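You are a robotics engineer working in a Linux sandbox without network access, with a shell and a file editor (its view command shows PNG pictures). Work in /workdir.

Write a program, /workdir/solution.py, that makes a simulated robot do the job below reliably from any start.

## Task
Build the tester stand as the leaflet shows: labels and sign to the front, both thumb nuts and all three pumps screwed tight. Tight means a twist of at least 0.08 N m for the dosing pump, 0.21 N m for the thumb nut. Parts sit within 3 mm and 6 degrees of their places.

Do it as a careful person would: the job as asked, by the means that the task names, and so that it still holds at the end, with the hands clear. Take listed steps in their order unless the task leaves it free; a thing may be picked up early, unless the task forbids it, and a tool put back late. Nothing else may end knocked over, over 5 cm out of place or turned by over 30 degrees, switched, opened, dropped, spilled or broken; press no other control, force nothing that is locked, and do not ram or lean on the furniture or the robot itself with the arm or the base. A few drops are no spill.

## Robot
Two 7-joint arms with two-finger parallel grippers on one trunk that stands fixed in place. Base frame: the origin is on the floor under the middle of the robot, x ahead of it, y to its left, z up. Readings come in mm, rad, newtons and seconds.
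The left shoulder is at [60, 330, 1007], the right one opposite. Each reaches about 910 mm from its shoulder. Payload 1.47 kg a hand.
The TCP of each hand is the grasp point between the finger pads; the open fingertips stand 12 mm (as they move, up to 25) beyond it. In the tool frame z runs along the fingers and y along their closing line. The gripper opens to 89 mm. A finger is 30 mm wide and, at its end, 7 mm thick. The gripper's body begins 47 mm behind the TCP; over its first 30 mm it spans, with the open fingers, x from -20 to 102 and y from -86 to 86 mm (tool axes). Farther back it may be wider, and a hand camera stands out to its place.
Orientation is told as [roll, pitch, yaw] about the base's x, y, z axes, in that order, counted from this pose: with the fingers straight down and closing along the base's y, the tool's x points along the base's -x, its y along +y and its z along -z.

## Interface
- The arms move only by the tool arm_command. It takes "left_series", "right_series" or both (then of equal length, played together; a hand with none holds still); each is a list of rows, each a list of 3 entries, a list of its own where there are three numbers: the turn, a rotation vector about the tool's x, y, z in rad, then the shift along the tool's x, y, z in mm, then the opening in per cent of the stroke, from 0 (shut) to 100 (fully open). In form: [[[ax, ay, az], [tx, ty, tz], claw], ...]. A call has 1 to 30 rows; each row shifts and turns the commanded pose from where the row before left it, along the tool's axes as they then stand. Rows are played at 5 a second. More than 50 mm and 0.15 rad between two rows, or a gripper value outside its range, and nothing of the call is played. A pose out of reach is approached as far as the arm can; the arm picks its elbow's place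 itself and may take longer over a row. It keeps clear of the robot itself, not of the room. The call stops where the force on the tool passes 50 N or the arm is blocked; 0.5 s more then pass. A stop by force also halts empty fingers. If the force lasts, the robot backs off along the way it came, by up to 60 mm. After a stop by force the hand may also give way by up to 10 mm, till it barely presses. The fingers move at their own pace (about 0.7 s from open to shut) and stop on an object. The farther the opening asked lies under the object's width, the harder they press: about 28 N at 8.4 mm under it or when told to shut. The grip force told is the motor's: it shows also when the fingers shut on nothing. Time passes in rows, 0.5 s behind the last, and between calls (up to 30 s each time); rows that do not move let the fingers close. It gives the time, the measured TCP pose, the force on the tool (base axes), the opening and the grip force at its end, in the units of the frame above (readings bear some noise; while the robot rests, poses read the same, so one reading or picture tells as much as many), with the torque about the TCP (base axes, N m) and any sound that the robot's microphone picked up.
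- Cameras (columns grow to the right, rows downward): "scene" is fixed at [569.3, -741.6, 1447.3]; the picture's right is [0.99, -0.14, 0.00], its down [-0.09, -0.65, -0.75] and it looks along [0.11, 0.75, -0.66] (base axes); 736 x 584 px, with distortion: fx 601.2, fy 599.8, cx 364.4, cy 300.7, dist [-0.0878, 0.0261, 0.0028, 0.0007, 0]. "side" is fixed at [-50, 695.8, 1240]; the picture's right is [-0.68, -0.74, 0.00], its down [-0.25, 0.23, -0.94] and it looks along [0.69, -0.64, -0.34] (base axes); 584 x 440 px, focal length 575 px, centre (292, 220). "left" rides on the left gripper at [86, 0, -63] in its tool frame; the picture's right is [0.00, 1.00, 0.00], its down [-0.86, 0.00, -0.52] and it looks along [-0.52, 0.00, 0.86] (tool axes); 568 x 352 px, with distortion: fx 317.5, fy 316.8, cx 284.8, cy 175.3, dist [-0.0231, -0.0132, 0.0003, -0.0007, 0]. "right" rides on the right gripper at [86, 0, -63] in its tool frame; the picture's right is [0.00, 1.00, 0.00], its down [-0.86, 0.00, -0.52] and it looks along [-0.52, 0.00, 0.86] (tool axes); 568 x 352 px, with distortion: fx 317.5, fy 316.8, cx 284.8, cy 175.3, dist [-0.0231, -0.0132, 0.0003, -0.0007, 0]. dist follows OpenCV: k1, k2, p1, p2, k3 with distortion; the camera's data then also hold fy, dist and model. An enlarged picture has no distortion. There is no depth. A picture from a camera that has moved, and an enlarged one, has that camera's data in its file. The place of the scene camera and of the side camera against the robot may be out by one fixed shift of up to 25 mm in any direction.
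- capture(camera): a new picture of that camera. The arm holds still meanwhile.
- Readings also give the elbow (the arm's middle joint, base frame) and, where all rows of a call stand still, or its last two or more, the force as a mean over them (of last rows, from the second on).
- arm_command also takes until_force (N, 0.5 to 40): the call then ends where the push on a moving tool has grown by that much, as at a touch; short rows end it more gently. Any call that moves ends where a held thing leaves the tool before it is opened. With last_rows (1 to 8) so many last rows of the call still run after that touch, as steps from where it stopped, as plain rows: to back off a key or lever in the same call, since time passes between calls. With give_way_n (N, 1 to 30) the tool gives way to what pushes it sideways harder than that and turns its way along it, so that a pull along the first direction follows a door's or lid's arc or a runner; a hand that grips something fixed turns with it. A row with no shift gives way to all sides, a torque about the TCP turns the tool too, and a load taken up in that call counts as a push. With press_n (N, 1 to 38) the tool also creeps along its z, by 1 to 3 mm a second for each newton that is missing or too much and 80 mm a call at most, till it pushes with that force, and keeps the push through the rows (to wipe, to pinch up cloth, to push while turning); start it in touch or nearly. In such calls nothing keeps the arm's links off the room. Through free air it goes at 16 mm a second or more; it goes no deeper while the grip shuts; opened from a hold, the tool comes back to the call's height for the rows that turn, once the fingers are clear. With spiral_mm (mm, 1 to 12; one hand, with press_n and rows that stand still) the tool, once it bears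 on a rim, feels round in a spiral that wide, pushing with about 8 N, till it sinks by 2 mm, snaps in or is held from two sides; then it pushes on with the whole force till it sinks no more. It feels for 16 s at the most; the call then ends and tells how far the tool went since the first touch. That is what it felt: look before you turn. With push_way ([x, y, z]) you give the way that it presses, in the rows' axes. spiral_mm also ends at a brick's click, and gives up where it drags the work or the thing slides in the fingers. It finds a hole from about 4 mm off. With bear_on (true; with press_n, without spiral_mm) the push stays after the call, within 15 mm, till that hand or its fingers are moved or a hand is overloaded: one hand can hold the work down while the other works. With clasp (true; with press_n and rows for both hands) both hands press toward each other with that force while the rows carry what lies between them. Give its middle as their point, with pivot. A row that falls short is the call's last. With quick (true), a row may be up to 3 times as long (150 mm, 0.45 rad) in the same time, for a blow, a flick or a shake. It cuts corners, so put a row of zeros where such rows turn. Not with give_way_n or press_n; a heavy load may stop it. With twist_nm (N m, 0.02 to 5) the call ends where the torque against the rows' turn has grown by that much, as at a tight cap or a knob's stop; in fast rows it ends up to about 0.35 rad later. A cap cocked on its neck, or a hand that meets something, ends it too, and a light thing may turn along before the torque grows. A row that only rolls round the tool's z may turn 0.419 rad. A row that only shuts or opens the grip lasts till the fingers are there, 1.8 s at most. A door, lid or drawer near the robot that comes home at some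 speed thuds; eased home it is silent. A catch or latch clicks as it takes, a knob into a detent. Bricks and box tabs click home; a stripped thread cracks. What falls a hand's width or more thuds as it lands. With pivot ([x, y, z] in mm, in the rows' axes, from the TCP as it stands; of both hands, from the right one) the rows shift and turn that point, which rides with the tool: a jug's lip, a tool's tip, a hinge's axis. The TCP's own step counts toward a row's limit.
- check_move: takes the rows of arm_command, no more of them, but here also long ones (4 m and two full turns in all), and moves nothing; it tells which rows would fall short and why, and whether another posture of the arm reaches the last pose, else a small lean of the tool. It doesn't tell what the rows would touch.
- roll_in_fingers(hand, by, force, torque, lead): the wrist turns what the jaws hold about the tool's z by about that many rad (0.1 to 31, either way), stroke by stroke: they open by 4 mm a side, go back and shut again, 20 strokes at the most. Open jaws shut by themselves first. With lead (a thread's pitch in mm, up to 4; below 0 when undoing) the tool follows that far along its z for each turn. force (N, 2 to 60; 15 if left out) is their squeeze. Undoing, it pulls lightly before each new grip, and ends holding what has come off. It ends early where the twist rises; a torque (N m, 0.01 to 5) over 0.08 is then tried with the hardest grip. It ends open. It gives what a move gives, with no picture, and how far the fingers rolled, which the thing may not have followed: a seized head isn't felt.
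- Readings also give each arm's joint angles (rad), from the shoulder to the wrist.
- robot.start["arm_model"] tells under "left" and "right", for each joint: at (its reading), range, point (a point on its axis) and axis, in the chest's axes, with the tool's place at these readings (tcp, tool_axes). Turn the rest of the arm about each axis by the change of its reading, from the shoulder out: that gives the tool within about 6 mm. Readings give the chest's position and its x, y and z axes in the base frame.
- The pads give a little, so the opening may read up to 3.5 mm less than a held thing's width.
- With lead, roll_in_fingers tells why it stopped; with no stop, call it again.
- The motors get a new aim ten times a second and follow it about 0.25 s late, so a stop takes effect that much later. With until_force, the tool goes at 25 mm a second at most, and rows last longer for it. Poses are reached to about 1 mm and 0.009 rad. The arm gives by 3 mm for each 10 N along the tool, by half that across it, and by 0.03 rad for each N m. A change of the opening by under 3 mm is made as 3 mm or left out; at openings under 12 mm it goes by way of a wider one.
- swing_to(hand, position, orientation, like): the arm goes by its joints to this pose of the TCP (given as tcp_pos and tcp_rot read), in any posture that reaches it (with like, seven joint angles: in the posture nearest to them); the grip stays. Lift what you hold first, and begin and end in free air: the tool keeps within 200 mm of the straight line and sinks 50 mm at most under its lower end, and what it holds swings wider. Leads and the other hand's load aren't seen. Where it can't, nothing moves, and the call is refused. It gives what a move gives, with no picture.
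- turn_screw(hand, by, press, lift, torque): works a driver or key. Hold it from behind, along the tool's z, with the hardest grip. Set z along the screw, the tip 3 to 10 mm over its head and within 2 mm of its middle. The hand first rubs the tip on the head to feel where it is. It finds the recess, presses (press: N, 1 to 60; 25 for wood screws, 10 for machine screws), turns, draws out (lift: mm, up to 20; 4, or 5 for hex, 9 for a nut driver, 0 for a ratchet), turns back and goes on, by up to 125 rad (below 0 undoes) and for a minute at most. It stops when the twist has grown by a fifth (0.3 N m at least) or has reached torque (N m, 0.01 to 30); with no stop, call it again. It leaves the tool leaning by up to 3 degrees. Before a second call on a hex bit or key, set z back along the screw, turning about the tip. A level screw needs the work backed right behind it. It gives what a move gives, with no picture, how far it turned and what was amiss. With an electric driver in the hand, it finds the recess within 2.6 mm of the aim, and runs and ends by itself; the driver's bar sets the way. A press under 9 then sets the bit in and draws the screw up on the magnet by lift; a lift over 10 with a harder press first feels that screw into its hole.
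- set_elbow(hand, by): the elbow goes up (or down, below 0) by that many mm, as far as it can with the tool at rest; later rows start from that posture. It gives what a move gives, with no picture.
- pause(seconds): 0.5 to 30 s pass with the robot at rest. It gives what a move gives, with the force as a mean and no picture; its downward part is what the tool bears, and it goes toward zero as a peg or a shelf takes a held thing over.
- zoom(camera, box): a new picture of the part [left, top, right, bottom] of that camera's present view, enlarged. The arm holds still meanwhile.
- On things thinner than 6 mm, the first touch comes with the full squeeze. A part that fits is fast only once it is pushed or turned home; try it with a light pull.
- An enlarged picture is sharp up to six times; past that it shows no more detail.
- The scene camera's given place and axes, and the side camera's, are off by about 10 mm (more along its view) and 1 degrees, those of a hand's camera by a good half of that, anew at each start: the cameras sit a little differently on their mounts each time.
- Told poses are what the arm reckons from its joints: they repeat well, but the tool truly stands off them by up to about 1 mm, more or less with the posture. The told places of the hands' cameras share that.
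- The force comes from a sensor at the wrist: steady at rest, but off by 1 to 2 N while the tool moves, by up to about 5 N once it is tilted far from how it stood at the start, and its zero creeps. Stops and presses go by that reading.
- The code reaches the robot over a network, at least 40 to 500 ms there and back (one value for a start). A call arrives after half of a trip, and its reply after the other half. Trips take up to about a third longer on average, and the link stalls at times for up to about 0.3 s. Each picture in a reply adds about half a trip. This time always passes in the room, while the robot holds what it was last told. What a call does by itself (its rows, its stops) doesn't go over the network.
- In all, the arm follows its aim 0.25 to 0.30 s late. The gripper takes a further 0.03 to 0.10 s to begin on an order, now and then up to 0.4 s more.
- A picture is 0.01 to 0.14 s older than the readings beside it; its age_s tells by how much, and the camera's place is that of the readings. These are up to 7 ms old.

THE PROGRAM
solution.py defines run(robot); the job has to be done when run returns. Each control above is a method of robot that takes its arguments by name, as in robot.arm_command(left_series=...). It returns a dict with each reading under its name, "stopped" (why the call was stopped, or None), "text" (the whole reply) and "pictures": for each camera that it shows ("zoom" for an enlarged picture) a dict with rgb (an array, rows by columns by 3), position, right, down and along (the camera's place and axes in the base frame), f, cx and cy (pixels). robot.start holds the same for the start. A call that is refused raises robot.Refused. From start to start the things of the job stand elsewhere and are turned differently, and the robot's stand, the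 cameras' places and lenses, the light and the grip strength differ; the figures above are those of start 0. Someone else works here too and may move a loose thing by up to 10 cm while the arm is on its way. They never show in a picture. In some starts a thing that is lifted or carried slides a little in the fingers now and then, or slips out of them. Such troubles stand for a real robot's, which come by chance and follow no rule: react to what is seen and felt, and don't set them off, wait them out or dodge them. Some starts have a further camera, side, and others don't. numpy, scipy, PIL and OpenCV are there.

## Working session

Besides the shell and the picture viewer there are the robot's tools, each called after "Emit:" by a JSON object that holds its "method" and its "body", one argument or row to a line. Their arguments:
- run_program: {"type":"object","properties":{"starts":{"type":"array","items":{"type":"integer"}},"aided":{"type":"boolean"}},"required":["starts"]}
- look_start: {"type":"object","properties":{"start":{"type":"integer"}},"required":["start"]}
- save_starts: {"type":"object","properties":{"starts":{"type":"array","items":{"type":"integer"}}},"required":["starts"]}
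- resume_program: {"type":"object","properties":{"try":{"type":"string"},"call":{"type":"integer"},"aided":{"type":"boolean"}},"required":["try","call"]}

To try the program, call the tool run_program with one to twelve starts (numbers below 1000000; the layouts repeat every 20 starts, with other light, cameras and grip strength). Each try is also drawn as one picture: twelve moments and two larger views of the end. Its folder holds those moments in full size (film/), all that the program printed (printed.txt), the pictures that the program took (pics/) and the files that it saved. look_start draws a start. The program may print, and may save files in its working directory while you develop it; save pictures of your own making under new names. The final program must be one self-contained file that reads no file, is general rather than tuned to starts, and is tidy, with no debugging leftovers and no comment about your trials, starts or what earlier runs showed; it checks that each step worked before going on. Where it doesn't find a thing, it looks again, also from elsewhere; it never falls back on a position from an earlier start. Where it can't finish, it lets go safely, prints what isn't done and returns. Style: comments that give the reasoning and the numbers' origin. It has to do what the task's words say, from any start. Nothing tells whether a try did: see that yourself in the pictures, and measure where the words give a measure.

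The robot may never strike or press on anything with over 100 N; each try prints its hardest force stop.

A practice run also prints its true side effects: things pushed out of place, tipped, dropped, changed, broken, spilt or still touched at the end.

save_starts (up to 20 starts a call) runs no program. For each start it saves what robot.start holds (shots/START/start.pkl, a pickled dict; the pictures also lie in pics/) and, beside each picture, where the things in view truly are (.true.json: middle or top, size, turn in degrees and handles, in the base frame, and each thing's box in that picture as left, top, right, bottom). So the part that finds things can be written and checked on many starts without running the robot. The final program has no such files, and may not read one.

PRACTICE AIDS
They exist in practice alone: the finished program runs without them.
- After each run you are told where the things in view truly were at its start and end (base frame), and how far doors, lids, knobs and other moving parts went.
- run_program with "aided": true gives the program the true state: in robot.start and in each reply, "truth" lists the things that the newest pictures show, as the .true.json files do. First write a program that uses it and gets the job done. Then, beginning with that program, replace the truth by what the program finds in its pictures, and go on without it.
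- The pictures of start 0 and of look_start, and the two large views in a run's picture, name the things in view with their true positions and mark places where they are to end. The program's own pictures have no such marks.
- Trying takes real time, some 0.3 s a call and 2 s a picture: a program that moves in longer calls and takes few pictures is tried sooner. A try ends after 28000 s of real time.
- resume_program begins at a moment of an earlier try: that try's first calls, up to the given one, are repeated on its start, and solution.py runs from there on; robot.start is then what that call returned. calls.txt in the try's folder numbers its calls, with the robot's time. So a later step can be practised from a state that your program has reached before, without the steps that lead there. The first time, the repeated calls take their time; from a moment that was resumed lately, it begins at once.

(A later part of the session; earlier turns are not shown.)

```bash
cd /workdir && ls runs | tail -8; ls runs/025_start0; cut -c1-210 runs/025_start0/trace.txt | sed -n 1,140p
```

```text
022_start35
022_start36
022_start37
022_start38
022_start39
023_start0
024_start0
025_start0
calls.txt
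film
film.png
log.pkl
pics
printed.txt
solution.py
trace.txt
1 t=6.4 swin l n=0  (466.9, 254.4, 1020.5; yaw 11.9, tilt 13.0) F[-0.1 -0.2 -0.1] M[0.02 0.   0.02] w=88.8
2 t=7.5 arm_ l n=2  (465.8, 254.4, 1020.5; yaw 11.9, tilt 13.2) F[-0.2 -0.3  0. ] M[ 0.04 -0.01  0.02] w=88.8
3 t=0.0 capt l shot 0
4 t=9.2 swin r n=0  (467.5, -255.1, 1022.0; yaw -12.0, tilt 12.7) F[-0.4  0.4 -0.5] M[-0.06 -0.04 -0.02] w=88.8
5 t=10.2 arm_ r n=2  (467.4, -255.1, 1022.1; yaw -11.9, tilt 13.3) F[-0.3  0.3  0. ] M[-0.05 -0.03 -0.02] w=88.8
6 t=0.0 capt r shot 1
7 t=13.0 arm_ l n=9  (614.0, -1.5, 961.1; yaw -0.0, tilt 1.6) F[0.1 0.3 0.3] M[-0.05  0.03  0.  ] w=88.8
8 t=0.0 capt l shot 2
9 t=19.2 arm_ l n=22  (687.8, 0.0, 940.3; yaw 150.1, tilt 17.0) F[ 0.   0.3 -0.3] M[-0.05  0.    0.  ] w=88.8
10 t=0.0 capt l shot 3
11 t=23.2 arm_ l n=16  (693.6, 74.5, 928.7; yaw -99.8, tilt 2.2) F[-0.1  0.3 -0.1] M[-0.04 -0.01  0.  ] w=88.8
12 t=0.0 capt l shot 4
   # refine ('base', (701.7, 0.3, 740.0; yaw 0.2, tilt 0.0)) 0.95 cpu 0.1 
   # refine ('base', (697.7, 0.9, 740.0; yaw 0.3, tilt 0.0)) 0.9 cpu 0.1 
   # refine ('base', (699.8, -2.2, 740.0; yaw 0.2, tilt 0.0)) 0.77 cpu 0.1 
   # calibrate ('base', (699.6, -0.2, 739.5; yaw -0.0, tilt 0.0)) 0.88 cpu 1.0 
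13 t=30.5 arm_ l n=27  (654.6, 229.5, 1020.1; yaw 99.8, tilt 5.9) F[ 0.   0.2 -0.1] M[-0.03 -0.01  0.  ] w=88.8
14 t=0.0 capt l shot 5
15 t=33.7 arm_ l n=12  (478.9, 399.9, 1021.8; yaw -179.7, tilt 0.1) F[-0.2  0.1 -0.3] M[-0.01 -0.04  0.  ] w=88.8
16 t=36.3 arm_ r n=9  (614.3, -0.4, 961.4; yaw -0.1, tilt 2.1) F[0.  0.4 0.1] M[-0.06  0.01  0.01] w=88.8
17 t=0.0 capt r shot 6
18 t=41.7 arm_ r n=22  (685.4, 3.2, 929.8; yaw -150.1, tilt 16.8) F[ 0.   0.1 -0.2] M[-0.05  0.03 -0.01] w=88.8
19 t=0.0 capt r shot 7
20 t=45.8 arm_ r n=16  (700.8, -73.1, 921.1; yaw 100.0, tilt 1.9) F[ 0.   0.4 -0.4] M[-0.06  0.01  0.02] w=88.8
21 t=0.0 capt r shot 8
   # refine ('base', (699.5, 0.9, 739.5; yaw -0.4, tilt 0.0)) 0.97 cpu 0.1 
   # refine ('base', (699.8, -0.9, 739.5; yaw -0.4, tilt 0.0)) 0.9 cpu 0.1 
   # refine ('base', (698.6, -0.4, 739.5; yaw -0.2, tilt 0.0)) 0.85 cpu 0.1 
   # calibrate ('base', (699.5, -0.1, 739.2; yaw -0.1, tilt 0.0)) 0.91 cpu 1.0 
22 t=52.9 arm_ r n=27  (649.9, -228.6, 1010.5; yaw -99.8, tilt 6.0) F[ 0.1  0.4 -0.2] M[-0.06  0.03  0.01] w=88.8
23 t=0.0 capt r shot 9
24 t=56.2 arm_ r n=12  (479.2, -400.3, 1021.2; yaw -179.9, tilt 0.2) F[-0.2  0.2 -0.1] M[-0.04 -0.02  0.02] w=88.8
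   # refine ('sign', (770.2, 290.2, 745.2; yaw -0.4, tilt 0.0)) 0.72 cpu 0.0 
   # refine ('sign', (845.6, 387.9, 745.2; yaw -74.9, tilt 0.0)) 0.51 cpu 0.0 
   # refine ('sign', (820.7, 382.9, 745.2; yaw -72.7, tilt 0.0)) 0.39 cpu 0.0 
   # refine ('sign', (779.8, 321.7, 745.2; yaw -4.3, tilt 0.0)) 0.28 cpu 0.0 
   # find ('sign', (770.2, 290.2, 745.2; yaw -0.4, tilt 0.0)) True cpu 1.2 
   # refine ('yellow bottle', (585.9, 308.0, 739.2; yaw 20.9, tilt 0.0)) 0.93 cpu 0.0 
   # find ('yellow bottle', (585.9, 308.0, 739.2; yaw 20.9, tilt 0.0)) True cpu 0.3 
   # refine ('green bottle', (567.7, 407.3, 739.2; yaw -11.3, tilt 0.0)) 0.9 cpu 0.0 
   # find ('green bottle', (567.7, 407.3, 739.2; yaw -11.3, tilt 0.0)) True cpu 0.4 
   # refine ('orange bottle', (567.9, 217.2, 739.2; yaw 8.7, tilt 0.0)) 0.98 cpu 0.0 
   # find ('orange bottle', (567.9, 217.2, 739.2; yaw 8.7, tilt 0.0)) True cpu 0.4 
   # refine ('locking plate', (685.2, 330.3, 755.2; yaw -0.2, tilt 0.0)) 0.92 cpu 0.1 
   # find ('locking plate', (685.2, 330.3, 755.2; yaw -0.2, tilt 0.0)) True cpu 0.9 
   # refine ('drip tray', (639.2, -280.9, 739.2; yaw 2.6, tilt 0.0)) 0.87 cpu 0.0 
   # refine ('drip tray', (640.1, -302.1, 739.2; yaw 2.6, tilt 0.0)) 0.64 cpu 0.0 
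   # refine ('drip tray', (777.4, -324.7, 739.2; yaw -28.2, tilt 0.0)) 0.28 cpu 0.0 
   # refine ('drip tray', (638.4, -264.0, 739.2; yaw 2.6, tilt 0.0)) 0.65 cpu 0.0 
   # find ('drip tray', (639.2, -280.9, 739.2; yaw 2.6, tilt 0.0)) True cpu 1.6 
   # refine ('dosing pump', (754.9, -370.2, 831.2; yaw 1.4, tilt 0.0)) 0.98 cpu 0.0 
   # refine ('dosing pump', (750.9, -127.6, 831.2; yaw -106.8, tilt 0.0)) 0.25 cpu 0.0 
   # find ('dosing pump', (754.9, -370.2, 831.2; yaw 1.4, tilt 0.0)) True cpu 0.9 
   # refine ('dosing pump', (750.9, -127.6, 831.2; yaw -106.8, tilt 0.0)) 0.25 cpu 0.1 
   # refine ('dosing pump', (755.0, -230.3, 831.2; yaw 1.5, tilt 0.0)) 0.91 cpu 0.0 
   # refine ('dosing pump', (557.8, 18.3, 831.2; yaw -126.0, tilt 0.0)) 0.38 cpu 0.0 
   # refine ('dosing pump', (754.9, -300.3, 831.2; yaw 2.0, tilt 0.0)) 0.98 cpu 0.0 
   # find ('dosing pump', (754.9, -300.3, 831.2; yaw 2.0, tilt 0.0)) True cpu 1.7 
   # refine ('dosing pump', (750.9, -127.6, 831.2; yaw -106.8, tilt 0.0)) 0.25 cpu 0.1 
   # refine ('dosing pump', (755.0, -230.3, 831.2; yaw 1.5, tilt 0.0)) 0.91 cpu 0.0 
   # refine ('dosing pump', (557.8, 18.3, 831.2; yaw -126.0, tilt 0.0)) 0.38 cpu 0.0 
   # find ('dosing pump', (755.0, -230.3, 831.2; yaw 1.5, tilt 0.0)) True cpu 1.3 
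   # refine ('thumb nut', (586.0, -296.7, 739.2; yaw 0.0, tilt 0.0)) 0.8 cpu 0.0 
   # refine ('thumb nut', (558.0, -235.0, 739.2; yaw 0.0, tilt 0.0)) 0.84 cpu 0.0 
   # find ('thumb nut', (558.0, -235.0, 739.2; yaw 0.0, tilt 0.0)) True cpu 0.2 
   # refine ('thumb nut', (586.0, -296.7, 739.2; yaw 0.0, tilt 0.0)) 0.8 cpu 0.0 
   # find ('thumb nut', (586.0, -296.7, 739.2; yaw 0.0, tilt 0.0)) True cpu 0.2 
   # face_label ('yellow bottle', (585.9, 308.0, 739.2; yaw 20.9, tilt 0.0)) True cpu 0.0 
   # face_label ('green bottle', (567.7, 407.3, 739.2; yaw -11.3, tilt 0.0)) True cpu 0.0 
   # face_label ('orange bottle', (567.9, 217.2, 739.2; yaw 8.7, tilt 0.0)) True cpu 0.0 
   # ==== STEP drip tray call 24
   # plan ('drip tray', (639.2, -280.9, 739.2; yaw 2.6, tilt 0.0)) (<<run_path>.Hand object at 0x7f2d9d50da90>, (-17.0, 32.0, 32.5; yaw -90.0, tilt 0.0)) cpu 0.0 
25 t=68.9 arm_ r n=14  (620.7, -248.9, 841.7; yaw -87.6, tilt 0.1) F[-0.2  0.4 -0.2] M[-0.07 -0.01  0.02] w=88.8
26 t=0.0 capt r shot 10
   # refine ('drip tray', (640.1, -282.1, 739.2; yaw 2.7, tilt 0.0)) 0.57 cpu 0.0 
27 t=70.6 arm_ r n=1  (620.6, -248.9, 841.9; yaw -87.7, tilt 0.1) F[-0.1  0.5 -0.4] M[-0.08  0.    0.02] w=14.3
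28 t=71.6 arm_ r n=2  (621.8, -251.1, 827.1; yaw -87.2, tilt 0.1) F[ 0.   0.1 -0.2] M[-0.03  0.01  0.02] w=14.3
29 t=75.3 arm_ r n=15 {'until_force': 4.0} (622.1, -250.8, 770.8; yaw -87.2, tilt 0.1) F[ 0.2 -0.1 -0.1] M[0.01 0.05 0.03] w=14.3
30 t=76.3 arm_ r n=1  (622.1, -250.8, 770.8; yaw -87.2, tilt 0.1) F[ 0.2 -0.1 -0.1] M[0.01 0.05 0.04] w=2.7
31 t=77.6 arm_ r n=3  (621.4, -250.9, 786.1; yaw -87.2, tilt 0.1) F[-0.1  0.2 -0.6] M[-0.02  0.01  0.  ] w=2.7
32 t=81.7 arm_ r n=16  (641.5, 32.4, 809.6; yaw -90.3, tilt 0.1) F[-0.1 -0.1 -0.5] M[ 0.01 -0.02  0.02] w=2.7
33 t=0.0 capt r shot 11
   # align 0.96 cpu 0.1 (699.6, -0.4, 739.3; yaw -0.1, tilt 0.0)
   # refine ('drip tray', (-32.0, 16.7, 32.2; yaw -90.1, tilt 0.9)) 0.94 cpu 0.0 
   # sight ('drip tray', (-32.0, 16.7, 32.2; yaw -90.1, tilt 0.9)) 0.94 cpu 0.0 
34 t=83.2 arm_ r n=3  (642.0, 32.0, 795.0; yaw -90.3, tilt 0.8) F[-0.1  0.4 -0.6] M[-0.05  0.    0.02] w=2.7
35 t=84.3 arm_ r n=2  (642.3, 31.7, 793.5; yaw -89.8, tilt 1.2) F[-0.3  0.3 -0.9] M[-0.04 -0.02  0.02] w=2.7
36 t=85.3 arm_ r n=2  (642.1, 32.5, 794.7; yaw -90.3, tilt 0.7) F[-0.2  0.1 -0.5] M[-0.01  0.    0.02] w=2.7
37 t=86.4 arm_ r n=2  (642.2, 31.5, 794.6; yaw -90.3, tilt 0.7) F[-0.3  0.  -0.8] M[ 0.   -0.02  0.02] w=2.7
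38 t=88.0 arm_ r n=5 {'until_force': 4.0} (641.6, 31.9, 786.0; yaw -90.1, tilt 1.3) F[-0.3 -0.3 -0.8] M[ 0.   -0.05  0.05] w=2.7 STOP stopped in row 5 (right hand): the force on the tool changed by as much as w
39 t=89.0 arm_ r n=2  (641.8, 32.0, 787.8; yaw -90.2, tilt 1.2) F[-0.2 -0.1 -0.6] M[ 0.02 -0.02  0.02] w=2.7
40 t=90.5 arm_ r n=4 {'until_force': 4.0} (642.2, 31.9, 785.6; yaw -90.1, tilt 1.0) F[-0.5 -0.5  0.2] M[ 0.08 -0.02  0.04] w=2.7 STOP stopped in row 4 (right hand): the force on the tool changed by as much as w
   # insert ('drip tray', (-32.0, 16.7, 32.2; yaw -90.1, tilt 0.9)) ((-41.2, 0.0, 14.0; yaw -0.0, tilt 0.0), np.float64(0.4679240483912963)) cpu 0.4 
41 t=91.5 arm_ r n=1  (642.3, 31.9, 785.6; yaw -90.1, tilt 1.0) F[-0.3 -0.1 -0.3] M[ 0.01 -0.03  0.02] w=14.9
42 t=93.2 arm_ r n=5  (642.7, 32.1, 855.8; yaw -90.1, tilt 0.9) F[-0.1  0.   0.1] M[ 0.   -0.01  0.01] w=14.9
43 t=0.0 capt r shot 12
   # refine ('drip tray', (-42.2, 0.0, 9.6; yaw 0.0, tilt 0.0)) 0.95 cpu 0.0 
   # check drip tray 0.95 (-1.0, 0.0, -4.4; yaw 0.0, tilt 0.0)
   # ==== STEP orange bottle call 43
   # plan ('orange bottle', (567.9, 217.2, 739.2; yaw 8.7, tilt 0.0)) (<<run_path>.Hand object at 0x7f2d9d50da90>, (-0.0, -6.5, 80.7; yaw -90.0, tilt 16.0)) cpu 0.1 
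44 t=95.3 arm_ r n=6  (569.0, 210.3, 888.6; yaw -81.0, tilt 15.8) F[-0.2 -0.1 -0.2] M[ 0.   -0.01  0.  ] w=88.8
45 t=0.0 capt r shot 13
   # refine ('orange bottle', (567.7, 216.7, 739.2; yaw 8.7, tilt 0.0)) 0.99 cpu 0.0 
46 t=96.7 arm_ r n=1  (568.7, 210.0, 889.6; yaw -81.2, tilt 15.8) F[ 0.  -0.2 -0.1] M[0.01 0.03 0.02] w=54.8
47 t=97.8 arm_ r n=2  (568.7, 210.7, 874.4; yaw -81.2, tilt 15.8) F[ 0.   0.  -0.3] M[-0.03  0.04  0.03] w=54.8
48 t=101.4 arm_ r n=15 {'until_force': 4.0} (568.7, 210.1, 820.1; yaw -81.6, tilt 16.3) F[-0.2  0.2 -0.2] M[-0.05 -0.01  0.02] w=54.8
49 t=102.5 arm_ r n=1  (568.8, 210.2, 820.5; yaw -81.6, tilt 16.3) F[-0.2  0.1  0.7] M[-0.08  0.06  0.01] w=42.4
50 t=103.9 arm_ r n=4  (568.9, 210.2, 849.6; yaw -81.1, tilt 15.9) F[ 0.1  0.3 -1.9] M[-0.06  0.04  0.02] w=42.4
51 t=107.9 arm_ r n=16  (708.6, -79.2, 876.1; yaw -90.1, tilt 16.1) F[-0.2  0.2 -1.8] M[-0.05  0.    0.  ] w=42.4
52 t=0.0 capt r shot 14
   # align 0.81 cpu 0.1 (699.8, -0.4, 739.6; yaw 0.0, tilt 0.0)
   # refine ('orange bottle', (-17.9, -0.1, 81.4; yaw -90.2, tilt 15.4)) 0.95 cpu 0.0 
   # sight ('orange bottle', (-17.9, -0.1, 81.4; yaw -90.2, tilt 15.4)) 0.95 cpu 0.0 
53 t=109.2 arm_ r n=2  (709.1, -77.5, 860.3; yaw -90.4, tilt 15.4) F[-0.1 -0.3 -2.4] M[0.01 0.   0.03] w=42.4
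54 t=110.3 arm_ r n=2  (710.4, -76.2, 863.4; yaw -89.9, tilt 15.4) F[-0.2  0.1 -2. ] M[-0.04  0.    0.01] w=42.4
55 t=111.3 arm_ r n=2  (710.4, -76.3, 861.7; yaw -90.4, tilt 15.4) F[ 0.1  0.2 -1.9] M[-0.06  0.03  0.02] w=42.4
56 t=113.6 arm_ r n=8 {'until_force': 4.0} (709.1, -77.0, 834.9; yaw -90.4, tilt 15.3) F[ 0.4 -0.5  0.9] M[-0.04  0.03  0.02] w=42.4
   # insert ('orange bottle', (-17.9, -0.1, 81.4; yaw -90.2, tilt 15.4)) ((10.0, -72.0, 14.0; yaw -0.0, tilt 0.0), np.float64(-1.8554152404262823)) cpu 0.2 
57 t=114.6 arm_ r n=1  (709.3, -77.0, 834.2; yaw -89.9, tilt 15.3) F[-0.1  0.1 -0.4] M[-0.03  0.01  0.03] w=54.3
58 t=116.3 arm_ r n=5  (709.5, -76.5, 904.0; yaw -89.9, tilt 15.3) F[ 0.  -0.2 -0.3] M[0.01 0.01 0.02] w=54.3
59 t=0.0 capt r shot 15
   # refine ('orange bottle', (9.5, -71.2, 14.1; yaw -0.1, tilt 0.0)) 0.95 cpu 0.0 
   # check orange bottle 0.95 (-0.5, 0.8, 0.1; yaw -0.1, tilt 0.0)
   # ==== STEP green bottle call 59
   # plan ('green bottle', (567.7, 407.3, 739.2; yaw -11.3, tilt 0.0)) None cpu 0.2 
   # plan ('green bottle', (567.7, 407.3, 739.2; yaw -11.3, tilt 0.0)) (<<run_path>.Hand object at 0x7f2d9d50da90>, (-6.5, 0.0, 80.7; yaw 180.0, tilt 16.0)) cpu 0.0 
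   # plan ('green bottle', (567.7, 407.3, 739.2; yaw -11.3, tilt 0.0)) (<<run_path>.Hand object at 0x7f2d9d4c6270>, (-6.5, 0.0, 80.7; yaw 180.0, tilt 16.0)) cpu 0.0 
   # plan ('green bottle', (567.7, 407.3, 739.2; yaw -11.3, tilt 0.0)) (<<run_path>.Hand object at 0x7f2d9d4c6270>, (-6.5, 0.0, 80.7; yaw 180.0, tilt 16.0)) cpu 0.0 
60 t=120.2 arm_ r n=14  (479.4, -399.1, 1022.8; yaw 179.9, tilt 0.2) F[-0.2  0.4 -0.2] M[-0.06 -0.01  0.02] w=54.3
61 t=121.9 arm_ l n=5  (561.5, 408.4, 890.3; yaw 168.8, tilt 15.8) F[-0.1 -0.2  0.2] M[0.03 0.01 0.03] w=88.8
62 t=0.0 capt l shot 16
   # refine ('green bottle', (566.2, 406.2, 739.2; yaw -12.4, tilt 0.0)) 0.76 cpu 0.0 
63 t=123.4 arm_ l n=1  (561.3, 408.4, 890.2; yaw 168.8, tilt 15.9) F[-0.2 -0.3  0.1] M[ 0.05 -0.01  0.03] w=54.8
64 t=124.4 arm_ l n=2  (559.8, 407.6, 874.3; yaw 167.6, tilt 16.0) F[ 0.  -0.4  0.2] M[0.05 0.01 0.04] w=54.8
65 t=128.1 arm_ l n=15 {'until_force': 4.0} (560.2, 407.4, 820.8; yaw 167.6, tilt 16.0) F[0.  0.1 0.1] M[-0.02  0.01  0.01] w=54.8
66 t=129.1 arm_ l n=1  (560.3, 407.5, 821.1; yaw 167.6, tilt 16.0) F[0.3 0.2 0.6] M[ 0.01 -0.01  0.02] w=42.4
67 t=130.6 arm_ l n=4  (558.9, 407.7, 849.4; yaw 167.6, tilt 15.9) F[ 0.  -0.1 -1.7] M[0.02 0.01 0.02] w=42.4
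   # plan ('green bottle', (-16.0, 0.0, 79.4; yaw 180.0, tilt 16.0)) (<<run_path>.Hand object at 0x7f2d9d4c6270>, (-6.5, 0.0, 80.7; yaw 180.0, tilt 16.0)) cpu 0.0 
68 t=136.0 arm_ l n=22  (538.1, -0.0, 845.5; yaw 179.9, tilt 16.5) F[ 0.   0.  -1.5] M[0.   0.03 0.02] w=42.4
69 t=0.0 capt l shot 17
```

```bash
cd /workdir && cat dev/com2.py dev/util.py; ls start0 start0/pics; ls pics | head -50
```

```text
import sys,json,glob,time,pickle
exec(open('/workdir/dev/util.py').read())
for _f in sorted(glob.glob('/workdir/src/*.py')): exec(compile(open(_f).read(),_f,'exec'))
class FakeHand:
    def __init__(s,name):
        s.name=name; s.width=88.8; s.side=1 if name=='left' else -1
        a=math.radians(31.144)
        s.told_mount=Pose([86.2,0,-62.4],np.array([[0,1,0],[-math.cos(a),0,-math.sin(a)],[-math.sin(a),0,math.cos(a)]]).T); s.mount=s.told_mount; s.pose=Pose()
def mstr(H): return '%s %s'%(H.mount.p-H.told_mount.p,np.degrees(turn_of(H.mount.R@H.told_mount.R.T)))
def loadlog(f):
    H={n:FakeHand(n) for n in ('left','right')}; out=[]
    for tag,n,p,R,w,c in pickle.load(open(f,'rb')):
        H[n].width=w; H[n].pose=Pose(p,R); s=Shot(c,H[n]); s.tag=tag; out.append(s)
    return H,out
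def truth(k):
    th={}
    for f in glob.glob(f'/workdir/shots/{k%20}/pics/*.true.json'):
        for t in json.load(open(f))['things']: th[(t['name'],tuple(t['centre']))]=t
    T=[t for k,t in sorted(th.items())]; out=[]
    bs=sorted([t for t in T if 'bottle' in t['name']],key=lambda t:t['centre'][1])
    def P(t): return Pose(t['centre'][:2]+[t['foot_top_z'][0]],rz(t['yaw']+90))
    for t,(c,f) in zip(bs,(('orange',orange),('yellow',yellow),('green',green))):
        o=Bottle(c,f); o.pose=P(t); out.append(o)
    for t in T:
        n=t['name'].split()[-1]
        o={'plate':Plate,'tray':Tray,'sign':Sign,'nut':lambda:Nut('nut'),'pump':lambda:Pump('pump')}.get(n,lambda:None)()
        if o: o.pose=P(t).shifted([7,0,78] if n=='pump' else [0,0,0]); out.append(o)
    b=Base(); b.pose=Pose([700,0,740])
    return [b]+out
def draw(shot,outs,sc=2,tol=1.3,im=None):
    if im is None: im=cv2.resize(np.clip(shot.rgb,0,255).astype(np.uint8),None,fx=sc,fy=sc,interpolation=cv2.INTER_CUBIC)
    for o in outs:
        if o.shot is not shot: continue
        ok=(o.weight>0)&(np.abs(o.misfit())<tol) if hasattr(o,'weight') else np.ones(len(o.points),bool)
        for p,g in zip(o.pixels(),ok):
            cv2.circle(im,tuple(int(round(((v+.5)*sc-.5)*16)) for v in p),14,(0,255,255) if g else (255,0,0),-1,cv2.LINE_AA,4)
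    return im
def wire(shot,thing,sc=3,col=(255,0,0)):
    im=cv2.resize(np.clip(shot.rgb,0,255).astype(np.uint8),None,fx=sc,fy=sc,interpolation=cv2.INTER_CUBIC)
    for th in (thing if isinstance(thing,list) else [thing]):
      pl=th.place(shot); eye=pl.inv(shot.camera.p)
      for s in th.solids:
        for sh,t,p in s.edges(eye,1.5):
            ok=th.hit(eye,unit(sh-eye))[0]>np.linalg.norm(sh-eye,axis=1)-1.5
            ok&=shot.camera.inv(pl(p))[:,2]>20
            for q in shot.project(pl(p[ok])): cv2.circle(im,tuple(int(round(((np.clip(v,-999,2999)+.5)*sc-.5)*16)) for v in q),10,col,-1,cv2.LINE_AA,4)
    return im
RUNS=sorted(glob.glob('/workdir/runs/022_start*'))
def num(r): return int(r.split('start')[-1])
import pickle,numpy as np,cv2
np.set_printoptions(precision=2,suppress=True,linewidth=200)
def mont(ims,out,cols=3,labels=None,flip=True,size=(568,352)):
    o=[]
    for i,im in enumerate(ims):
        if im.ndim==2: im=np.dstack([im]*3)
        im=np.clip(im,0,255).astype(np.uint8)
        im=np.ascontiguousarray(im[::-1,::-1,::-1] if flip else im[:,:,::-1])
        if size: im=cv2.resize(im,size,interpolation=cv2.INTER_AREA)
        cv2.putText(im,str(labels[i] if labels else i),(5,15),0,0.5,(0,255,255)); o.append(im)
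    while len(o)%cols: o.append(o[0]*0)
    cv2.imwrite(out,np.vstack([np.hstack(o[i:i+cols]) for i in range(0,len(o),cols)]))
start0:
pics

start0/pics:
000_left.json
000_left.png
000_right.json
000_right.png
000_scene.json
000_scene.png
000_side.json
000_side.png
a.png
a_bottle.png
a_nut.png
a_plate.png
a_pump.png
a_sign.png
a_tray.png
b.png
m.png
m0.png
m12.png
m18.png
m6.png
```

View /workdir/start0/pics/000_scene.png

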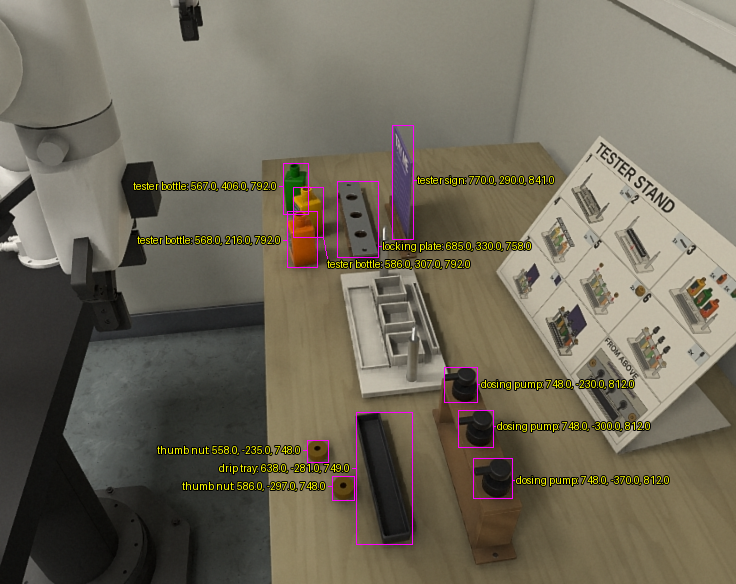

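```bash
cd /workdir && cut -c1-190 runs/025_start0/trace.txt | sed -n 141,400p | grep -v "# plan" | sed -n 45,175p
```

```text
100 t=182.2 arm_ l n=2  (710.3, 78.2, 861.2; yaw 90.1, tilt 15.6) F[ 0.   0.1 -2. ] M[ 0.   -0.01  0.  ] w=42.4
101 t=184.8 arm_ l n=9 {'until_force': 4.0} (709.4, 77.7, 834.7; yaw 89.6, tilt 15.1) F[0.8 0.4 0.1] M[-0.05  0.02  0.  ] w=42.4
   # insert ('yellow bottle', (-17.0, 0.0, 80.9; yaw 90.1, tilt 15.4)) ((10.0, 72.0, 14.0; yaw -0.0, tilt 0.0), np.float64(-1.4776825276619547)) cpu 0.3 
102 t=185.8 arm_ l n=1  (709.2, 77.7, 833.4; yaw 89.6, tilt 15.1) F[ 0.   0.2 -0.3] M[-0.02 -0.01  0.  ] w=54.3
103 t=187.5 arm_ l n=5  (709.6, 78.2, 903.4; yaw 89.6, tilt 15.1) F[-0.3  0.3 -0.3] M[-0.05 -0.05  0.02] w=54.3
104 t=0.0 capt l shot 23
   # refine ('yellow bottle', (9.9, 71.3, 14.2; yaw -0.2, tilt 0.0)) 0.88 cpu 0.0 
   # check yellow bottle 0.88 (-0.1, -0.7, 0.2; yaw -0.2, tilt 0.0)
   # ==== STEP locking plate call 104
105 t=191.1 arm_ l n=13  (684.4, 337.9, 844.5; yaw 89.6, tilt 20.0) F[ 0.2  0.2 -0.4] M[-0.03  0.01 -0.02] w=88.8
106 t=0.0 capt l shot 24
   # refine ('locking plate', (684.5, 330.4, 755.2; yaw -0.2, tilt 0.0)) 1.0 cpu 0.0 
107 t=192.5 arm_ l n=1  (684.9, 338.1, 844.2; yaw 89.8, tilt 20.0) F[ 0.3  0.1 -0.6] M[-0.03  0.03 -0.02] w=59.9
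108 t=193.6 arm_ l n=2  (683.8, 337.5, 829.6; yaw 89.7, tilt 20.1) F[ 0.1  0.6 -0.4] M[-0.08  0.   -0.01] w=59.9
109 t=197.2 arm_ l n=15 {'until_force': 4.0} (685.4, 338.1, 775.0; yaw 89.7, tilt 20.1) F[ 0.1  0.3 -0.3] M[-0.04  0.    0.  ] w=59.9
110 t=198.3 arm_ l n=1  (685.4, 338.4, 774.1; yaw 90.2, tilt 20.0) F[ 0.1  0.3 -0.2] M[-0.01  0.    0.  ] w=48.1
111 t=199.9 arm_ l n=5  (684.4, 338.6, 810.0; yaw 89.8, tilt 20.1) F[ 0.1  0.4 -2.1] M[-0.06  0.   -0.01] w=48.1
112 t=204.9 arm_ l n=20  (709.3, 8.4, 901.5; yaw 89.8, tilt 20.1) F[ 0.2  0.6 -1.8] M[-0.06  0.01  0.  ] w=48.1
113 t=0.0 capt l shot 25
   # align 0.96 cpu 0.1 (700.1, 0.4, 739.6; yaw -0.1, tilt 0.0)
   # refine ('locking plate', (1.1, 0.0, 20.3; yaw 90.2, tilt 19.1)) 0.97 cpu 0.0 
   # sight ('locking plate', (1.1, 0.0, 20.3; yaw 90.2, tilt 19.1)) 0.97 cpu 0.0 
114 t=206.4 arm_ l n=3  (710.2, 7.8, 884.8; yaw 90.2, tilt 18.9) F[ 0.4  0.4 -2. ] M[-0.04  0.04 -0.02] w=48.1
115 t=209.1 arm_ l n=10 {'until_force': 4.0} (710.1, 7.2, 855.0; yaw 90.2, tilt 19.5) F[ 0.1  0.6 -0.3] M[-0.04  0.03 -0.01] w=48.1 STOP stopped in row 10 (left hand): the force on the tool 
116 t=210.2 arm_ l n=2  (710.0, 7.5, 856.3; yaw 90.2, tilt 19.5) F[ 0.2  0.3 -1.9] M[-0.03  0.02 -0.01] w=48.1
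117 t=211.9 arm_ l n=4 {'until_force': 4.0} (710.2, 7.3, 854.9; yaw 90.1, tilt 19.5) F[0.1 0.1 0.1] M[-0.07  0.02  0.  ] w=48.1 STOP stopped in row 4 (left hand): the force on the tool chang
   # insert ('locking plate', (1.1, 0.0, 20.3; yaw 90.2, tilt 19.1)) ((10.0, 0.0, 96.0; yaw -0.0, tilt 0.0), np.float64(0.5073252145975857)) cpu 0.3 
118 t=213.0 arm_ l n=1  (710.1, 7.3, 854.8; yaw 90.1, tilt 19.5) F[ 0.3  0.5 -0.6] M[-0.07  0.03 -0.01] w=60.5
119 t=214.6 arm_ l n=5  (710.1, 7.8, 924.7; yaw 90.1, tilt 19.5) F[ 0.1  0.3 -0.6] M[-0.05  0.   -0.01] w=60.5
120 t=0.0 capt l shot 26
   # refine ('locking plate', (9.8, -1.0, 98.1; yaw 0.1, tilt 0.0)) 0.97 cpu 0.0 
   # check locking plate 0.97 (-0.2, -1.0, 2.1; yaw 0.1, tilt 0.0)
   # ==== STEP thumb nut call 120
   # PRINT trouble: no hand can take the thumb nut where it is
121 t=245.6 arm_ l n=1  (710.1, 7.8, 924.9; yaw 90.1, tilt 19.5) F[ 0.4  0.2 -0.3] M[-0.03  0.04 -0.02] w=60.5
122 t=247.5 arm_ l n=6  (710.0, 7.5, 994.5; yaw 90.3, tilt 20.0) F[ 0.5  0.2 -0.4] M[-0.03  0.06 -0.02] w=60.5
```

```bash
cd /workdir && cut -c1-175 runs/025_start0/trace.txt | grep -v "# plan" | sed -n '/^122 t/,$p' | head -130
```

```text
122 t=247.5 arm_ l n=6  (710.0, 7.5, 994.5; yaw 90.3, tilt 20.0) F[ 0.5  0.2 -0.4] M[-0.03  0.06 -0.02] w=60.5
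   # PRINT trouble: no hand can take the thumb nut where it is
123 t=278.3 arm_ l n=1  (710.0, 7.5, 994.8; yaw 90.3, tilt 20.0) F[ 0.6  0.3 -0.3] M[-0.03  0.08 -0.03] w=60.5
124 t=280.2 arm_ l n=6  (708.3, 7.9, 1064.8; yaw 90.4, tilt 23.0) F[ 0.5  0.2 -0.4] M[-0.02  0.07 -0.03] w=60.5
125 t=283.7 arm_ l n=14  (480.4, 401.1, 1021.4; yaw 179.8, tilt 0.0) F[ 0.5 -0.1 -0.1] M[0.03 0.07 0.01] w=60.5
126 t=285.8 arm_ r n=7  (585.8, -296.9, 837.7; yaw 180.0, tilt 0.2) F[-0.1 -0.2 -0.5] M[0.02 0.   0.03] w=88.8
127 t=0.0 capt r shot 27
   # refine ('thumb nut', (585.8, -296.7, 739.2; yaw -0.0, tilt 0.0)) 0.84 cpu 0.0 
128 t=287.2 arm_ r n=1  (585.9, -296.7, 838.0; yaw 180.0, tilt 0.2) F[-0.2 -0.3 -0.4] M[ 0.03 -0.01  0.03] w=38.3
129 t=288.3 arm_ r n=2  (586.4, -296.6, 824.5; yaw 180.0, tilt 0.2) F[-0.1 -0.1 -0.2] M[0.02 0.   0.04] w=38.3
130 t=291.9 arm_ r n=15 {'until_force': 4.0} (586.4, -296.9, 768.5; yaw -179.9, tilt 0.2) F[ 0.1  0.1 -0.2] M[-0.03  0.03  0.03] w=38.3
131 t=293.1 arm_ r n=1  (586.4, -296.8, 768.6; yaw -179.9, tilt 0.2) F[-0.1  0.3 -0.1] M[-0.04  0.01  0.03] w=28.1
132 t=294.8 arm_ r n=5  (585.6, -296.8, 798.4; yaw -179.9, tilt 0.2) F[ 0.  -0.1 -1.1] M[0.02 0.   0.03] w=28.1
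133 t=298.7 arm_ r n=16  (710.2, -125.0, 911.9; yaw 180.0, tilt 0.2) F[ 0.1  0.  -0.6] M[-0.01  0.04  0.03] w=28.1
134 t=0.0 capt r shot 28
   # align 0.71 cpu 0.1 (699.8, 0.2, 738.6; yaw -0.1, tilt 0.0)
   # refine ('thumb nut', (-1.3, -0.1, 29.1; yaw 180.0, tilt 1.5)) 0.85 cpu 0.0 
   # sight ('thumb nut', (-1.3, -0.1, 29.1; yaw 180.0, tilt 1.5)) 0.85 cpu 0.0 
135 t=300.3 arm_ r n=3  (709.7, -126.2, 893.4; yaw -179.9, tilt 1.2) F[-0.1  0.  -0.9] M[0.   0.01 0.03] w=28.1
136 t=301.3 arm_ r n=2  (710.5, -126.2, 893.3; yaw 179.5, tilt 1.6) F[ 0.  -0.1 -0.9] M[0.   0.01 0.03] w=28.1
137 t=302.4 arm_ r n=2  (710.1, -126.1, 894.5; yaw 180.0, tilt 1.8) F[ 0.  -0.3 -0.9] M[0.04 0.02 0.02] w=28.1
138 t=303.4 arm_ r n=2  (709.4, -126.1, 893.8; yaw 180.0, tilt 1.6) F[ 0.2 -0.2 -0.9] M[0.02 0.04 0.02] w=28.1
139 t=305.3 arm_ r n=9 {'until_force': 4.0} (709.4, -125.8, 877.7; yaw 180.0, tilt 1.4) F[-0.3  0.2 -0.3] M[0.02 0.08 0.03] w=28.1 STOP stopped in row 6 (right hand): the forc
140 t=306.4 arm_ r n=2  (709.4, -125.8, 877.7; yaw 180.0, tilt 1.2) F[-2.4  0.1 -3.2] M[0.05 0.07 0.03] w=28.1
141 t=307.7 arm_ r n=8 {'until_force': 4.0} (709.4, -125.8, 877.7; yaw -179.9, tilt 1.3) F[-0.7  0.2 -1. ] M[0.05 0.1  0.03] w=28.1 STOP stopped in row 4 (right hand): the for
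   # insert ('thumb nut', (-1.3, -0.1, 29.1; yaw 180.0, tilt 1.5)) ((10.0, -126.0, 101.0; yaw -0.0, tilt 0.0), np.float64(9.01661336577672)) cpu 0.2 
   # arc ('thumb nut', (-1.3, -0.1, 29.1; yaw 180.0, tilt 1.5)) (np.float64(-165.0), np.float64(165.0)) cpu 0.1 
142 t=310.2 arm_ r n=9 {'press_n': 3.5, 'twist_nm': 0.2} (709.2, -125.8, 877.1; yaw 32.1, tilt 1.4) F[-4.3 -0.3  2.3] M[0.01 0.05 0.06] w=28.1
143 t=311.7 arm_ r n=1  (709.1, -125.8, 877.1; yaw 32.1, tilt 1.5) F[ 0.  -0.2 -0.1] M[0.02 0.01 0.03] w=38.1
   # stroke thumb nut (11.5, -125.3, 109.5; yaw -147.8, tilt 2.8) False
144 t=318.4 arm_ r n=30  (710.4, -126.1, 875.3; yaw -107.8, tilt 0.7) F[-0.1 -0.1  0. ] M[0.01 0.   0.03] w=38.1
145 t=321.8 arm_ r n=14  (710.0, -126.1, 875.8; yaw -13.0, tilt 0.1) F[-0.1  0.1 -0.4] M[-0.02  0.    0.02] w=38.1
146 t=322.9 arm_ r n=2  (710.1, -126.0, 876.8; yaw -12.5, tilt 0.1) F[ 0.   0.2 -0.3] M[-0.04  0.03  0.03] w=38.1
147 t=323.9 arm_ r n=2  (709.0, -125.7, 877.9; yaw -13.0, tilt 0.1) F[ 0.1  0.2 -0.2] M[-0.04  0.02  0.02] w=38.1
148 t=324.9 arm_ r n=2  (709.7, -125.8, 876.8; yaw -13.0, tilt 0.1) F[0.  0.2 0.2] M[-0.03  0.01  0.02] w=38.1
149 t=326.0 arm_ r n=1  (709.9, -125.4, 877.3; yaw -13.0, tilt 0.3) F[0.1 0.3 0.5] M[ 0.05 -0.03  0.02] w=28.1
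150 t=330.1 arm_ r n=17 {'press_n': 3.5, 'twist_nm': 0.2} (709.7, -126.0, 876.2; yaw 32.5, tilt 0.2) F[-1.   0.2  3.3] M[0.01 0.05 0.06] w=28.1
151 t=331.1 arm_ r n=1  (709.7, -125.8, 874.2; yaw 32.5, tilt 0.4) F[ 0.   0.1 -0.4] M[-0.02  0.02  0.03] w=38.1
   # stroke thumb nut (10.2, -126.6, 108.4; yaw -102.3, tilt 0.2) False
152 t=337.9 arm_ r n=30  (709.7, -126.2, 876.7; yaw -107.4, tilt 0.4) F[-0.2 -0.1 -0.2] M[ 0.01 -0.01  0.02] w=38.1
153 t=341.3 arm_ r n=14  (710.0, -126.1, 878.0; yaw -12.3, tilt 0.3) F[0. 0. 0.] M[0.   0.01 0.02] w=38.1
154 t=342.4 arm_ r n=2  (709.0, -125.4, 877.1; yaw -12.3, tilt 0.5) F[ 0.2 -0.1 -0.4] M[0.02 0.04 0.03] w=38.1
155 t=343.4 arm_ r n=2  (710.0, -125.8, 875.9; yaw -12.3, tilt 0.2) F[-0.3  0.2 -0.2] M[-0.03 -0.04  0.02] w=38.1
156 t=344.4 arm_ r n=2  (709.6, -125.8, 877.3; yaw -12.6, tilt 0.2) F[-0.1  0.  -0.3] M[-0.01  0.    0.02] w=38.1
157 t=345.5 arm_ r n=1  (709.5, -125.7, 876.9; yaw -12.6, tilt 0.2) F[ 0.   0.2 -0.4] M[ 0.01 -0.01  0.02] w=28.1
158 t=349.5 arm_ r n=17 {'press_n': 3.5, 'twist_nm': 0.2} (709.8, -125.8, 875.5; yaw 32.1, tilt 0.2) F[-1.5 -0.3  3.4] M[0.   0.09 0.05] w=28.1
159 t=350.6 arm_ r n=1  (709.6, -125.9, 873.3; yaw 32.6, tilt 0.2) F[ 0.   0.  -0.3] M[0.01 0.01 0.03] w=38.1
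   # stroke thumb nut (10.5, -126.1, 107.0; yaw -57.6, tilt 0.2) False
160 t=357.2 arm_ r n=30  (708.9, -125.9, 873.2; yaw -102.8, tilt 0.1) F[-0.1  0.  -0.3] M[0.02 0.02 0.03] w=38.1
161 t=360.5 arm_ r n=13  (709.9, -125.9, 872.9; yaw -12.9, tilt 0.1) F[-0.2 -0.2 -0.2] M[ 0.03 -0.02  0.02] w=38.1
162 t=361.5 arm_ r n=2  (709.2, -126.0, 874.9; yaw -13.0, tilt 0.1) F[ 0.  -0.2 -0.3] M[0.02 0.02 0.03] w=38.1
163 t=362.6 arm_ r n=1  (709.3, -125.6, 875.0; yaw -13.0, tilt 0.2) F[ 0.5  1.  -0.4] M[ 0.01 -0.01  0.03] w=28.1
164 t=366.7 arm_ r n=17 {'press_n': 3.5, 'twist_nm': 0.2} (709.3, -126.1, 873.7; yaw 32.3, tilt 0.1) F[-1.7  0.   4. ] M[0.   0.02 0.  ] w=28.1
165 t=368.2 arm_ r n=1  (709.3, -126.2, 873.6; yaw 32.1, tilt 0.2) F[-0.3 -0.2 -0.3] M[ 0.03 -0.02  0.02] w=39.2
   # stroke thumb nut (10.1, -126.3, 105.7; yaw -12.3, tilt 0.1) False
166 t=374.8 arm_ r n=30  (709.0, -125.5, 870.9; yaw -107.0, tilt 0.3) F[ 0.1 -0.4 -0.1] M[0.05 0.04 0.03] w=39.2
167 t=378.3 arm_ r n=14  (709.4, -125.6, 870.8; yaw -11.8, tilt 0.1) F[ 0.1 -0.2 -0.2] M[0.03 0.03 0.02] w=39.2
168 t=379.3 arm_ r n=1  (709.4, -125.5, 870.7; yaw -11.8, tilt 0.1) F[ 0.   0.  -0.1] M[0.03 0.02 0.03] w=28.1
169 t=383.4 arm_ r n=17 {'press_n': 3.5, 'twist_nm': 0.2} (709.4, -126.0, 869.2; yaw 32.3, tilt 0.2) F[-1.7 -0.6  3.8] M[-0.04  0.08  0.06] w=28.1
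170 t=384.8 arm_ r n=1  (709.3, -126.0, 869.2; yaw 32.1, tilt 0.1) F[ 0.   0.  -0.1] M[0.   0.01 0.03] w=38.9
   # stroke thumb nut (10.2, -126.2, 104.2; yaw 31.8, tilt 0.3) False
171 t=391.6 arm_ r n=30  (709.1, -126.0, 868.7; yaw -102.6, tilt 0.1) F[-0.1 -0.1 -0.6] M[ 0.02 -0.01  0.03] w=38.9
172 t=394.9 arm_ r n=13  (708.7, -126.0, 870.2; yaw -12.9, tilt 0.2) F[ 0.  -0.1 -0.3] M[0.01 0.01 0.02] w=38.9
173 t=395.9 arm_ r n=2  (709.7, -125.4, 872.1; yaw -13.0, tilt 0.2) F[ 0.1  0.1 -0.1] M[0.   0.02 0.03] w=38.9
174 t=397.4 arm_ r n=1  (709.7, -125.7, 872.2; yaw -13.0, tilt 0.1) F[-0.3 -0.3  0. ] M[-0.02  0.    0.03] w=28.1
175 t=401.4 arm_ r n=17 {'press_n': 3.5, 'twist_nm': 0.2} (709.3, -125.8, 870.8; yaw 31.9, tilt 0.1) F[-0.7 -0.1  3.3] M[-0.04  0.1   0.06] w=28.1
176 t=402.4 arm_ r n=1  (709.7, -126.3, 868.5; yaw 32.1, tilt 0.2) F[-0.1  0.2  0.1] M[-0.03  0.    0.02] w=39.2
   # stroke thumb nut (9.7, -126.2, 102.8; yaw 76.7, tilt 0.2) False
177 t=409.1 arm_ r n=30  (710.4, -126.3, 872.0; yaw -103.0, tilt 0.3) F[ 0.2  0.1 -0.1] M[-0.01  0.04  0.03] w=39.2
178 t=412.4 arm_ r n=13  (710.0, -125.5, 872.6; yaw -13.3, tilt 0.2) F[ 0.1  0.2 -0.3] M[-0.01  0.03  0.02] w=39.2
179 t=413.4 arm_ r n=2  (709.9, -126.3, 871.9; yaw -13.3, tilt 0.2) F[ 0.1  0.  -0.3] M[0.01 0.04 0.03] w=39.2
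180 t=414.4 arm_ r n=2  (709.1, -125.6, 870.3; yaw -13.4, tilt 0.2) F[ 0.   0.3 -0.3] M[-0.06  0.02  0.03] w=39.2
181 t=415.5 arm_ r n=2  (709.2, -125.7, 870.1; yaw -13.4, tilt 0.2) F[ 0.1  0.3 -0.3] M[-0.04  0.03  0.03] w=39.2
182 t=416.7 arm_ r n=1  (709.2, -125.4, 870.1; yaw -13.3, tilt 0.2) F[ 0.6  1.  -0.2] M[0.   0.02 0.02] w=28.1
183 t=420.8 arm_ r n=17 {'press_n': 3.5, 'twist_nm': 0.2} (708.9, -126.1, 868.1; yaw 32.0, tilt 0.1) F[-1.4  1.2  4.2] M[-0.04  0.09  0.05] w=28.1
184 t=422.2 arm_ r n=1  (708.9, -126.2, 868.0; yaw 31.8, tilt 0.0) F[-0.1  0.2 -0.4] M[-0.04  0.    0.02] w=38.9
   # stroke thumb nut (10.0, -126.2, 100.8; yaw 122.0, tilt 0.3) False
185 t=428.9 arm_ r n=30  (709.4, -126.2, 865.8; yaw -107.7, tilt 0.3) F[ 0.2  0.3 -0.1] M[-0.06  0.05  0.04] w=38.9
186 t=432.4 arm_ r n=14  (709.9, -126.4, 865.8; yaw -12.5, tilt 0.3) F[ 0.   0.1 -0.1] M[-0.02  0.01  0.01] w=38.9
187 t=433.4 arm_ r n=1  (709.8, -125.7, 866.7; yaw -12.5, tilt 0.2) F[0.5 1.6 1.5] M[0.07 0.03 0.02] w=28.1
188 t=435.9 arm_ r n=17 {'press_n': 3.5, 'twist_nm': 0.2} (709.9, -125.8, 866.6; yaw -170.6, tilt 0.3) F[0.5 1.9 1.1] M[ 0.04  0.08 -0.3 ] w=25.9 STOP stopped in row 9 (right 
189 t=437.0 arm_ r n=2  (709.7, -125.9, 866.6; yaw -171.6, tilt 0.3) F[-0.5  0.4  0.3] M[-0.06  0.04  0.31] w=25.7
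190 t=438.0 arm_ r n=2  (709.6, -125.9, 866.6; yaw -173.7, tilt 0.2) F[-0.1  0.2  0.1] M[-0.06  0.07  0.48] w=25.9
191 t=439.1 arm_ r n=1  (709.6, -125.9, 866.6; yaw -174.7, tilt 0.3) F[ 0.2  0.2 -0.1] M[-0.04  0.05  0.02] w=38.9
   # stroke thumb nut (10.4, -125.8, 100.7; yaw -39.1, tilt 0.3) True
192 t=440.7 arm_ r n=5  (710.2, -126.2, 936.5; yaw -174.7, tilt 0.3) F[0.3 0.5 0.1] M[-0.08  0.06  0.02] w=39.2
   # ==== STEP thumb nut call 192
193 t=442.8 arm_ r n=6  (557.9, -235.1, 839.1; yaw -179.8, tilt 0.3) F[ 0.2  0.2 -0.2] M[-0.03  0.05  0.02] w=88.3
194 t=0.0 capt r shot 29
   # refine ('thumb nut', (556.6, -234.3, 739.2; yaw 0.0, tilt 0.0)) 0.48 cpu 0.0 
   # PRINT trouble: the thumb nut is not where it was
195 t=443.9 arm_ r n=1  (557.9, -235.0, 839.0; yaw -179.8, tilt 0.3) F[ 0.3  0.2 -0.2] M[-0.03  0.06  0.01] w=88.3
196 t=445.7 arm_ r n=6  (558.1, -234.4, 909.3; yaw -179.8, tilt 0.3) F[0.2 0.2 0. ] M[-0.05  0.05  0.02] w=88.3
197 t=451.4 arm_ r n=25  (428.7, -235.1, 986.6; yaw -0.0, tilt 3.6) F[ 0.2  0.3 -0.2] M[-0.06  0.04  0.01] w=88.3
198 t=0.0 capt r shot 30
199 t=455.3 arm_ r n=15  (567.2, -165.0, 977.8; yaw -100.1, tilt 6.1) F[0.6 0.1 0. ] M[-0.03  0.1   0.03] w=88.3
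200 t=0.0 capt r shot 31
   # refine ('thumb nut', (558.1, -234.7, 739.2; yaw 0.0, tilt 0.0)) 0.86 cpu 0.0 
   # find ('thumb nut', (558.1, -234.7, 739.2; yaw 0.0, tilt 0.0)) True cpu 0.1 
201 t=458.8 arm_ r n=12  (558.2, -234.9, 838.7; yaw 179.9, tilt 0.1) F[ 0.3  0.1 -0.2] M[-0.03  0.05  0.02] w=88.3
202 t=0.0 capt r shot 32
   # refine ('thumb nut', (556.8, -234.5, 739.2; yaw 0.0, tilt 0.0)) 0.48 cpu 0.0 
   # PRINT trouble: the thumb nut is not where it was
203 t=459.9 arm_ r n=1  (558.2, -234.7, 839.0; yaw -180.0, tilt 0.2) F[0.3 0.1 0. ] M[-0.02  0.06  0.02] w=88.3
204 t=461.7 arm_ r n=6  (558.2, -234.7, 908.7; yaw -180.0, tilt 0.2) F[0.2 0.2 0.3] M[-0.04  0.03  0.03] w=88.3
205 t=467.6 arm_ r n=26  (428.1, -235.8, 986.7; yaw -0.1, tilt 4.0) F[0.1 0.1 0.1] M[-0.04  0.03  0.02] w=88.3
206 t=0.0 capt r shot 33
207 t=471.5 arm_ r n=15  (567.6, -164.0, 978.2; yaw -99.7, tilt 6.2) F[0.2 0.3 0.1] M[-0.08  0.05  0.02] w=88.3
208 t=0.0 capt r shot 34
   # refine ('thumb nut', (558.2, -234.9, 739.2; yaw 0.0, tilt 0.0)) 0.75 cpu 0.0 
   # find ('thumb nut', (558.2, -234.9, 739.2; yaw 0.0, tilt 0.0)) True cpu 0.1 
209 t=475.0 arm_ r n=12  (558.8, -236.1, 838.9; yaw 179.9, tilt 0.2) F[-0.1  0.3  0. ] M[-0.06  0.    0.03] w=88.3
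210 t=0.0 capt r shot 35
   # refine ('thumb nut', (556.7, -233.8, 739.2; yaw 0.0, tilt 0.0)) 0.6 cpu 0.0 
211 t=476.4 arm_ r n=1  (558.8, -236.0, 839.1; yaw -180.0, tilt 0.2) F[ 0.   0.3 -0.1] M[-0.06  0.01  0.02] w=38.3
212 t=477.5 arm_ r n=2  (556.5, -233.1, 823.2; yaw -180.0, tilt 0.2) F[-0.1  0.2  0. ] M[-0.04  0.    0.03] w=38.3
213 t=481.1 arm_ r n=15 {'until_force': 4.0} (556.6, -233.7, 768.7; yaw 179.7, tilt 0.1) F[-0.1  0.3 -0.1] M[-0.05 -0.02  0.03] w=38.3
214 t=482.2 arm_ r n=1  (556.5, -233.8, 768.8; yaw 179.7, tilt 0.1) F[-0.2  0.   0.2] M[-0.05  0.    0.03] w=25.9
215 t=483.6 arm_ r n=4  (556.6, -233.1, 798.5; yaw -179.8, tilt 0.2) F[ 0.1  0.2 -0.5] M[-0.04  0.04  0.01] w=25.9
216 t=486.3 arm_ r n=9  (545.8, -0.4, 794.1; yaw -179.9, tilt 0.2) F[ 0.   0.2 -0.3] M[-0.04  0.02  0.03] w=25.9
217 t=0.0 capt r shot 36
   # refine ('thumb nut', (0.7, -0.1, 29.5; yaw -180.0, tilt 0.6)) 0.98 cpu 0.0 
   # sight ('thumb nut', (0.7, -0.1, 29.5; yaw -180.0, tilt 0.6)) 0.98 cpu 0.0 
218 t=489.0 arm_ r n=9 {'until_force': 4.0} (545.1, -0.1, 768.9; yaw 179.8, tilt 0.7) F[-0.3  0.1  0.5] M[-0.06 -0.01  0.03] w=25.9 STOP stopped in row 9 (right hand): the for
219 t=490.1 arm_ r n=2  (545.1, -0.3, 770.7; yaw 179.8, tilt 0.6) F[-0.1  0.1 -0.6] M[-0.01 -0.01  0.03] w=25.9
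220 t=491.5 arm_ r n=4 {'until_force': 4.0} (545.5, 0.1, 769.1; yaw 179.8, tilt 0.6) F[ 0.3  0.3 -0.2] M[-0.04  0.01  0.03] w=25.9 STOP stopped in row 4 (right hand): the forc
221 t=492.6 arm_ r n=1  (545.5, 0.1, 769.0; yaw 179.8, tilt 0.6) F[0.  0.1 0.1] M[-0.01  0.02  0.02] w=38.3
222 t=494.2 arm_ r n=5  (545.2, 0.1, 838.9; yaw 179.8, tilt 0.6) F[0.  0.3 0.1] M[-0.05  0.    0.02] w=38.3
   # Traceback (most recent call last):
  File "solution.py", line 1523, in run
```

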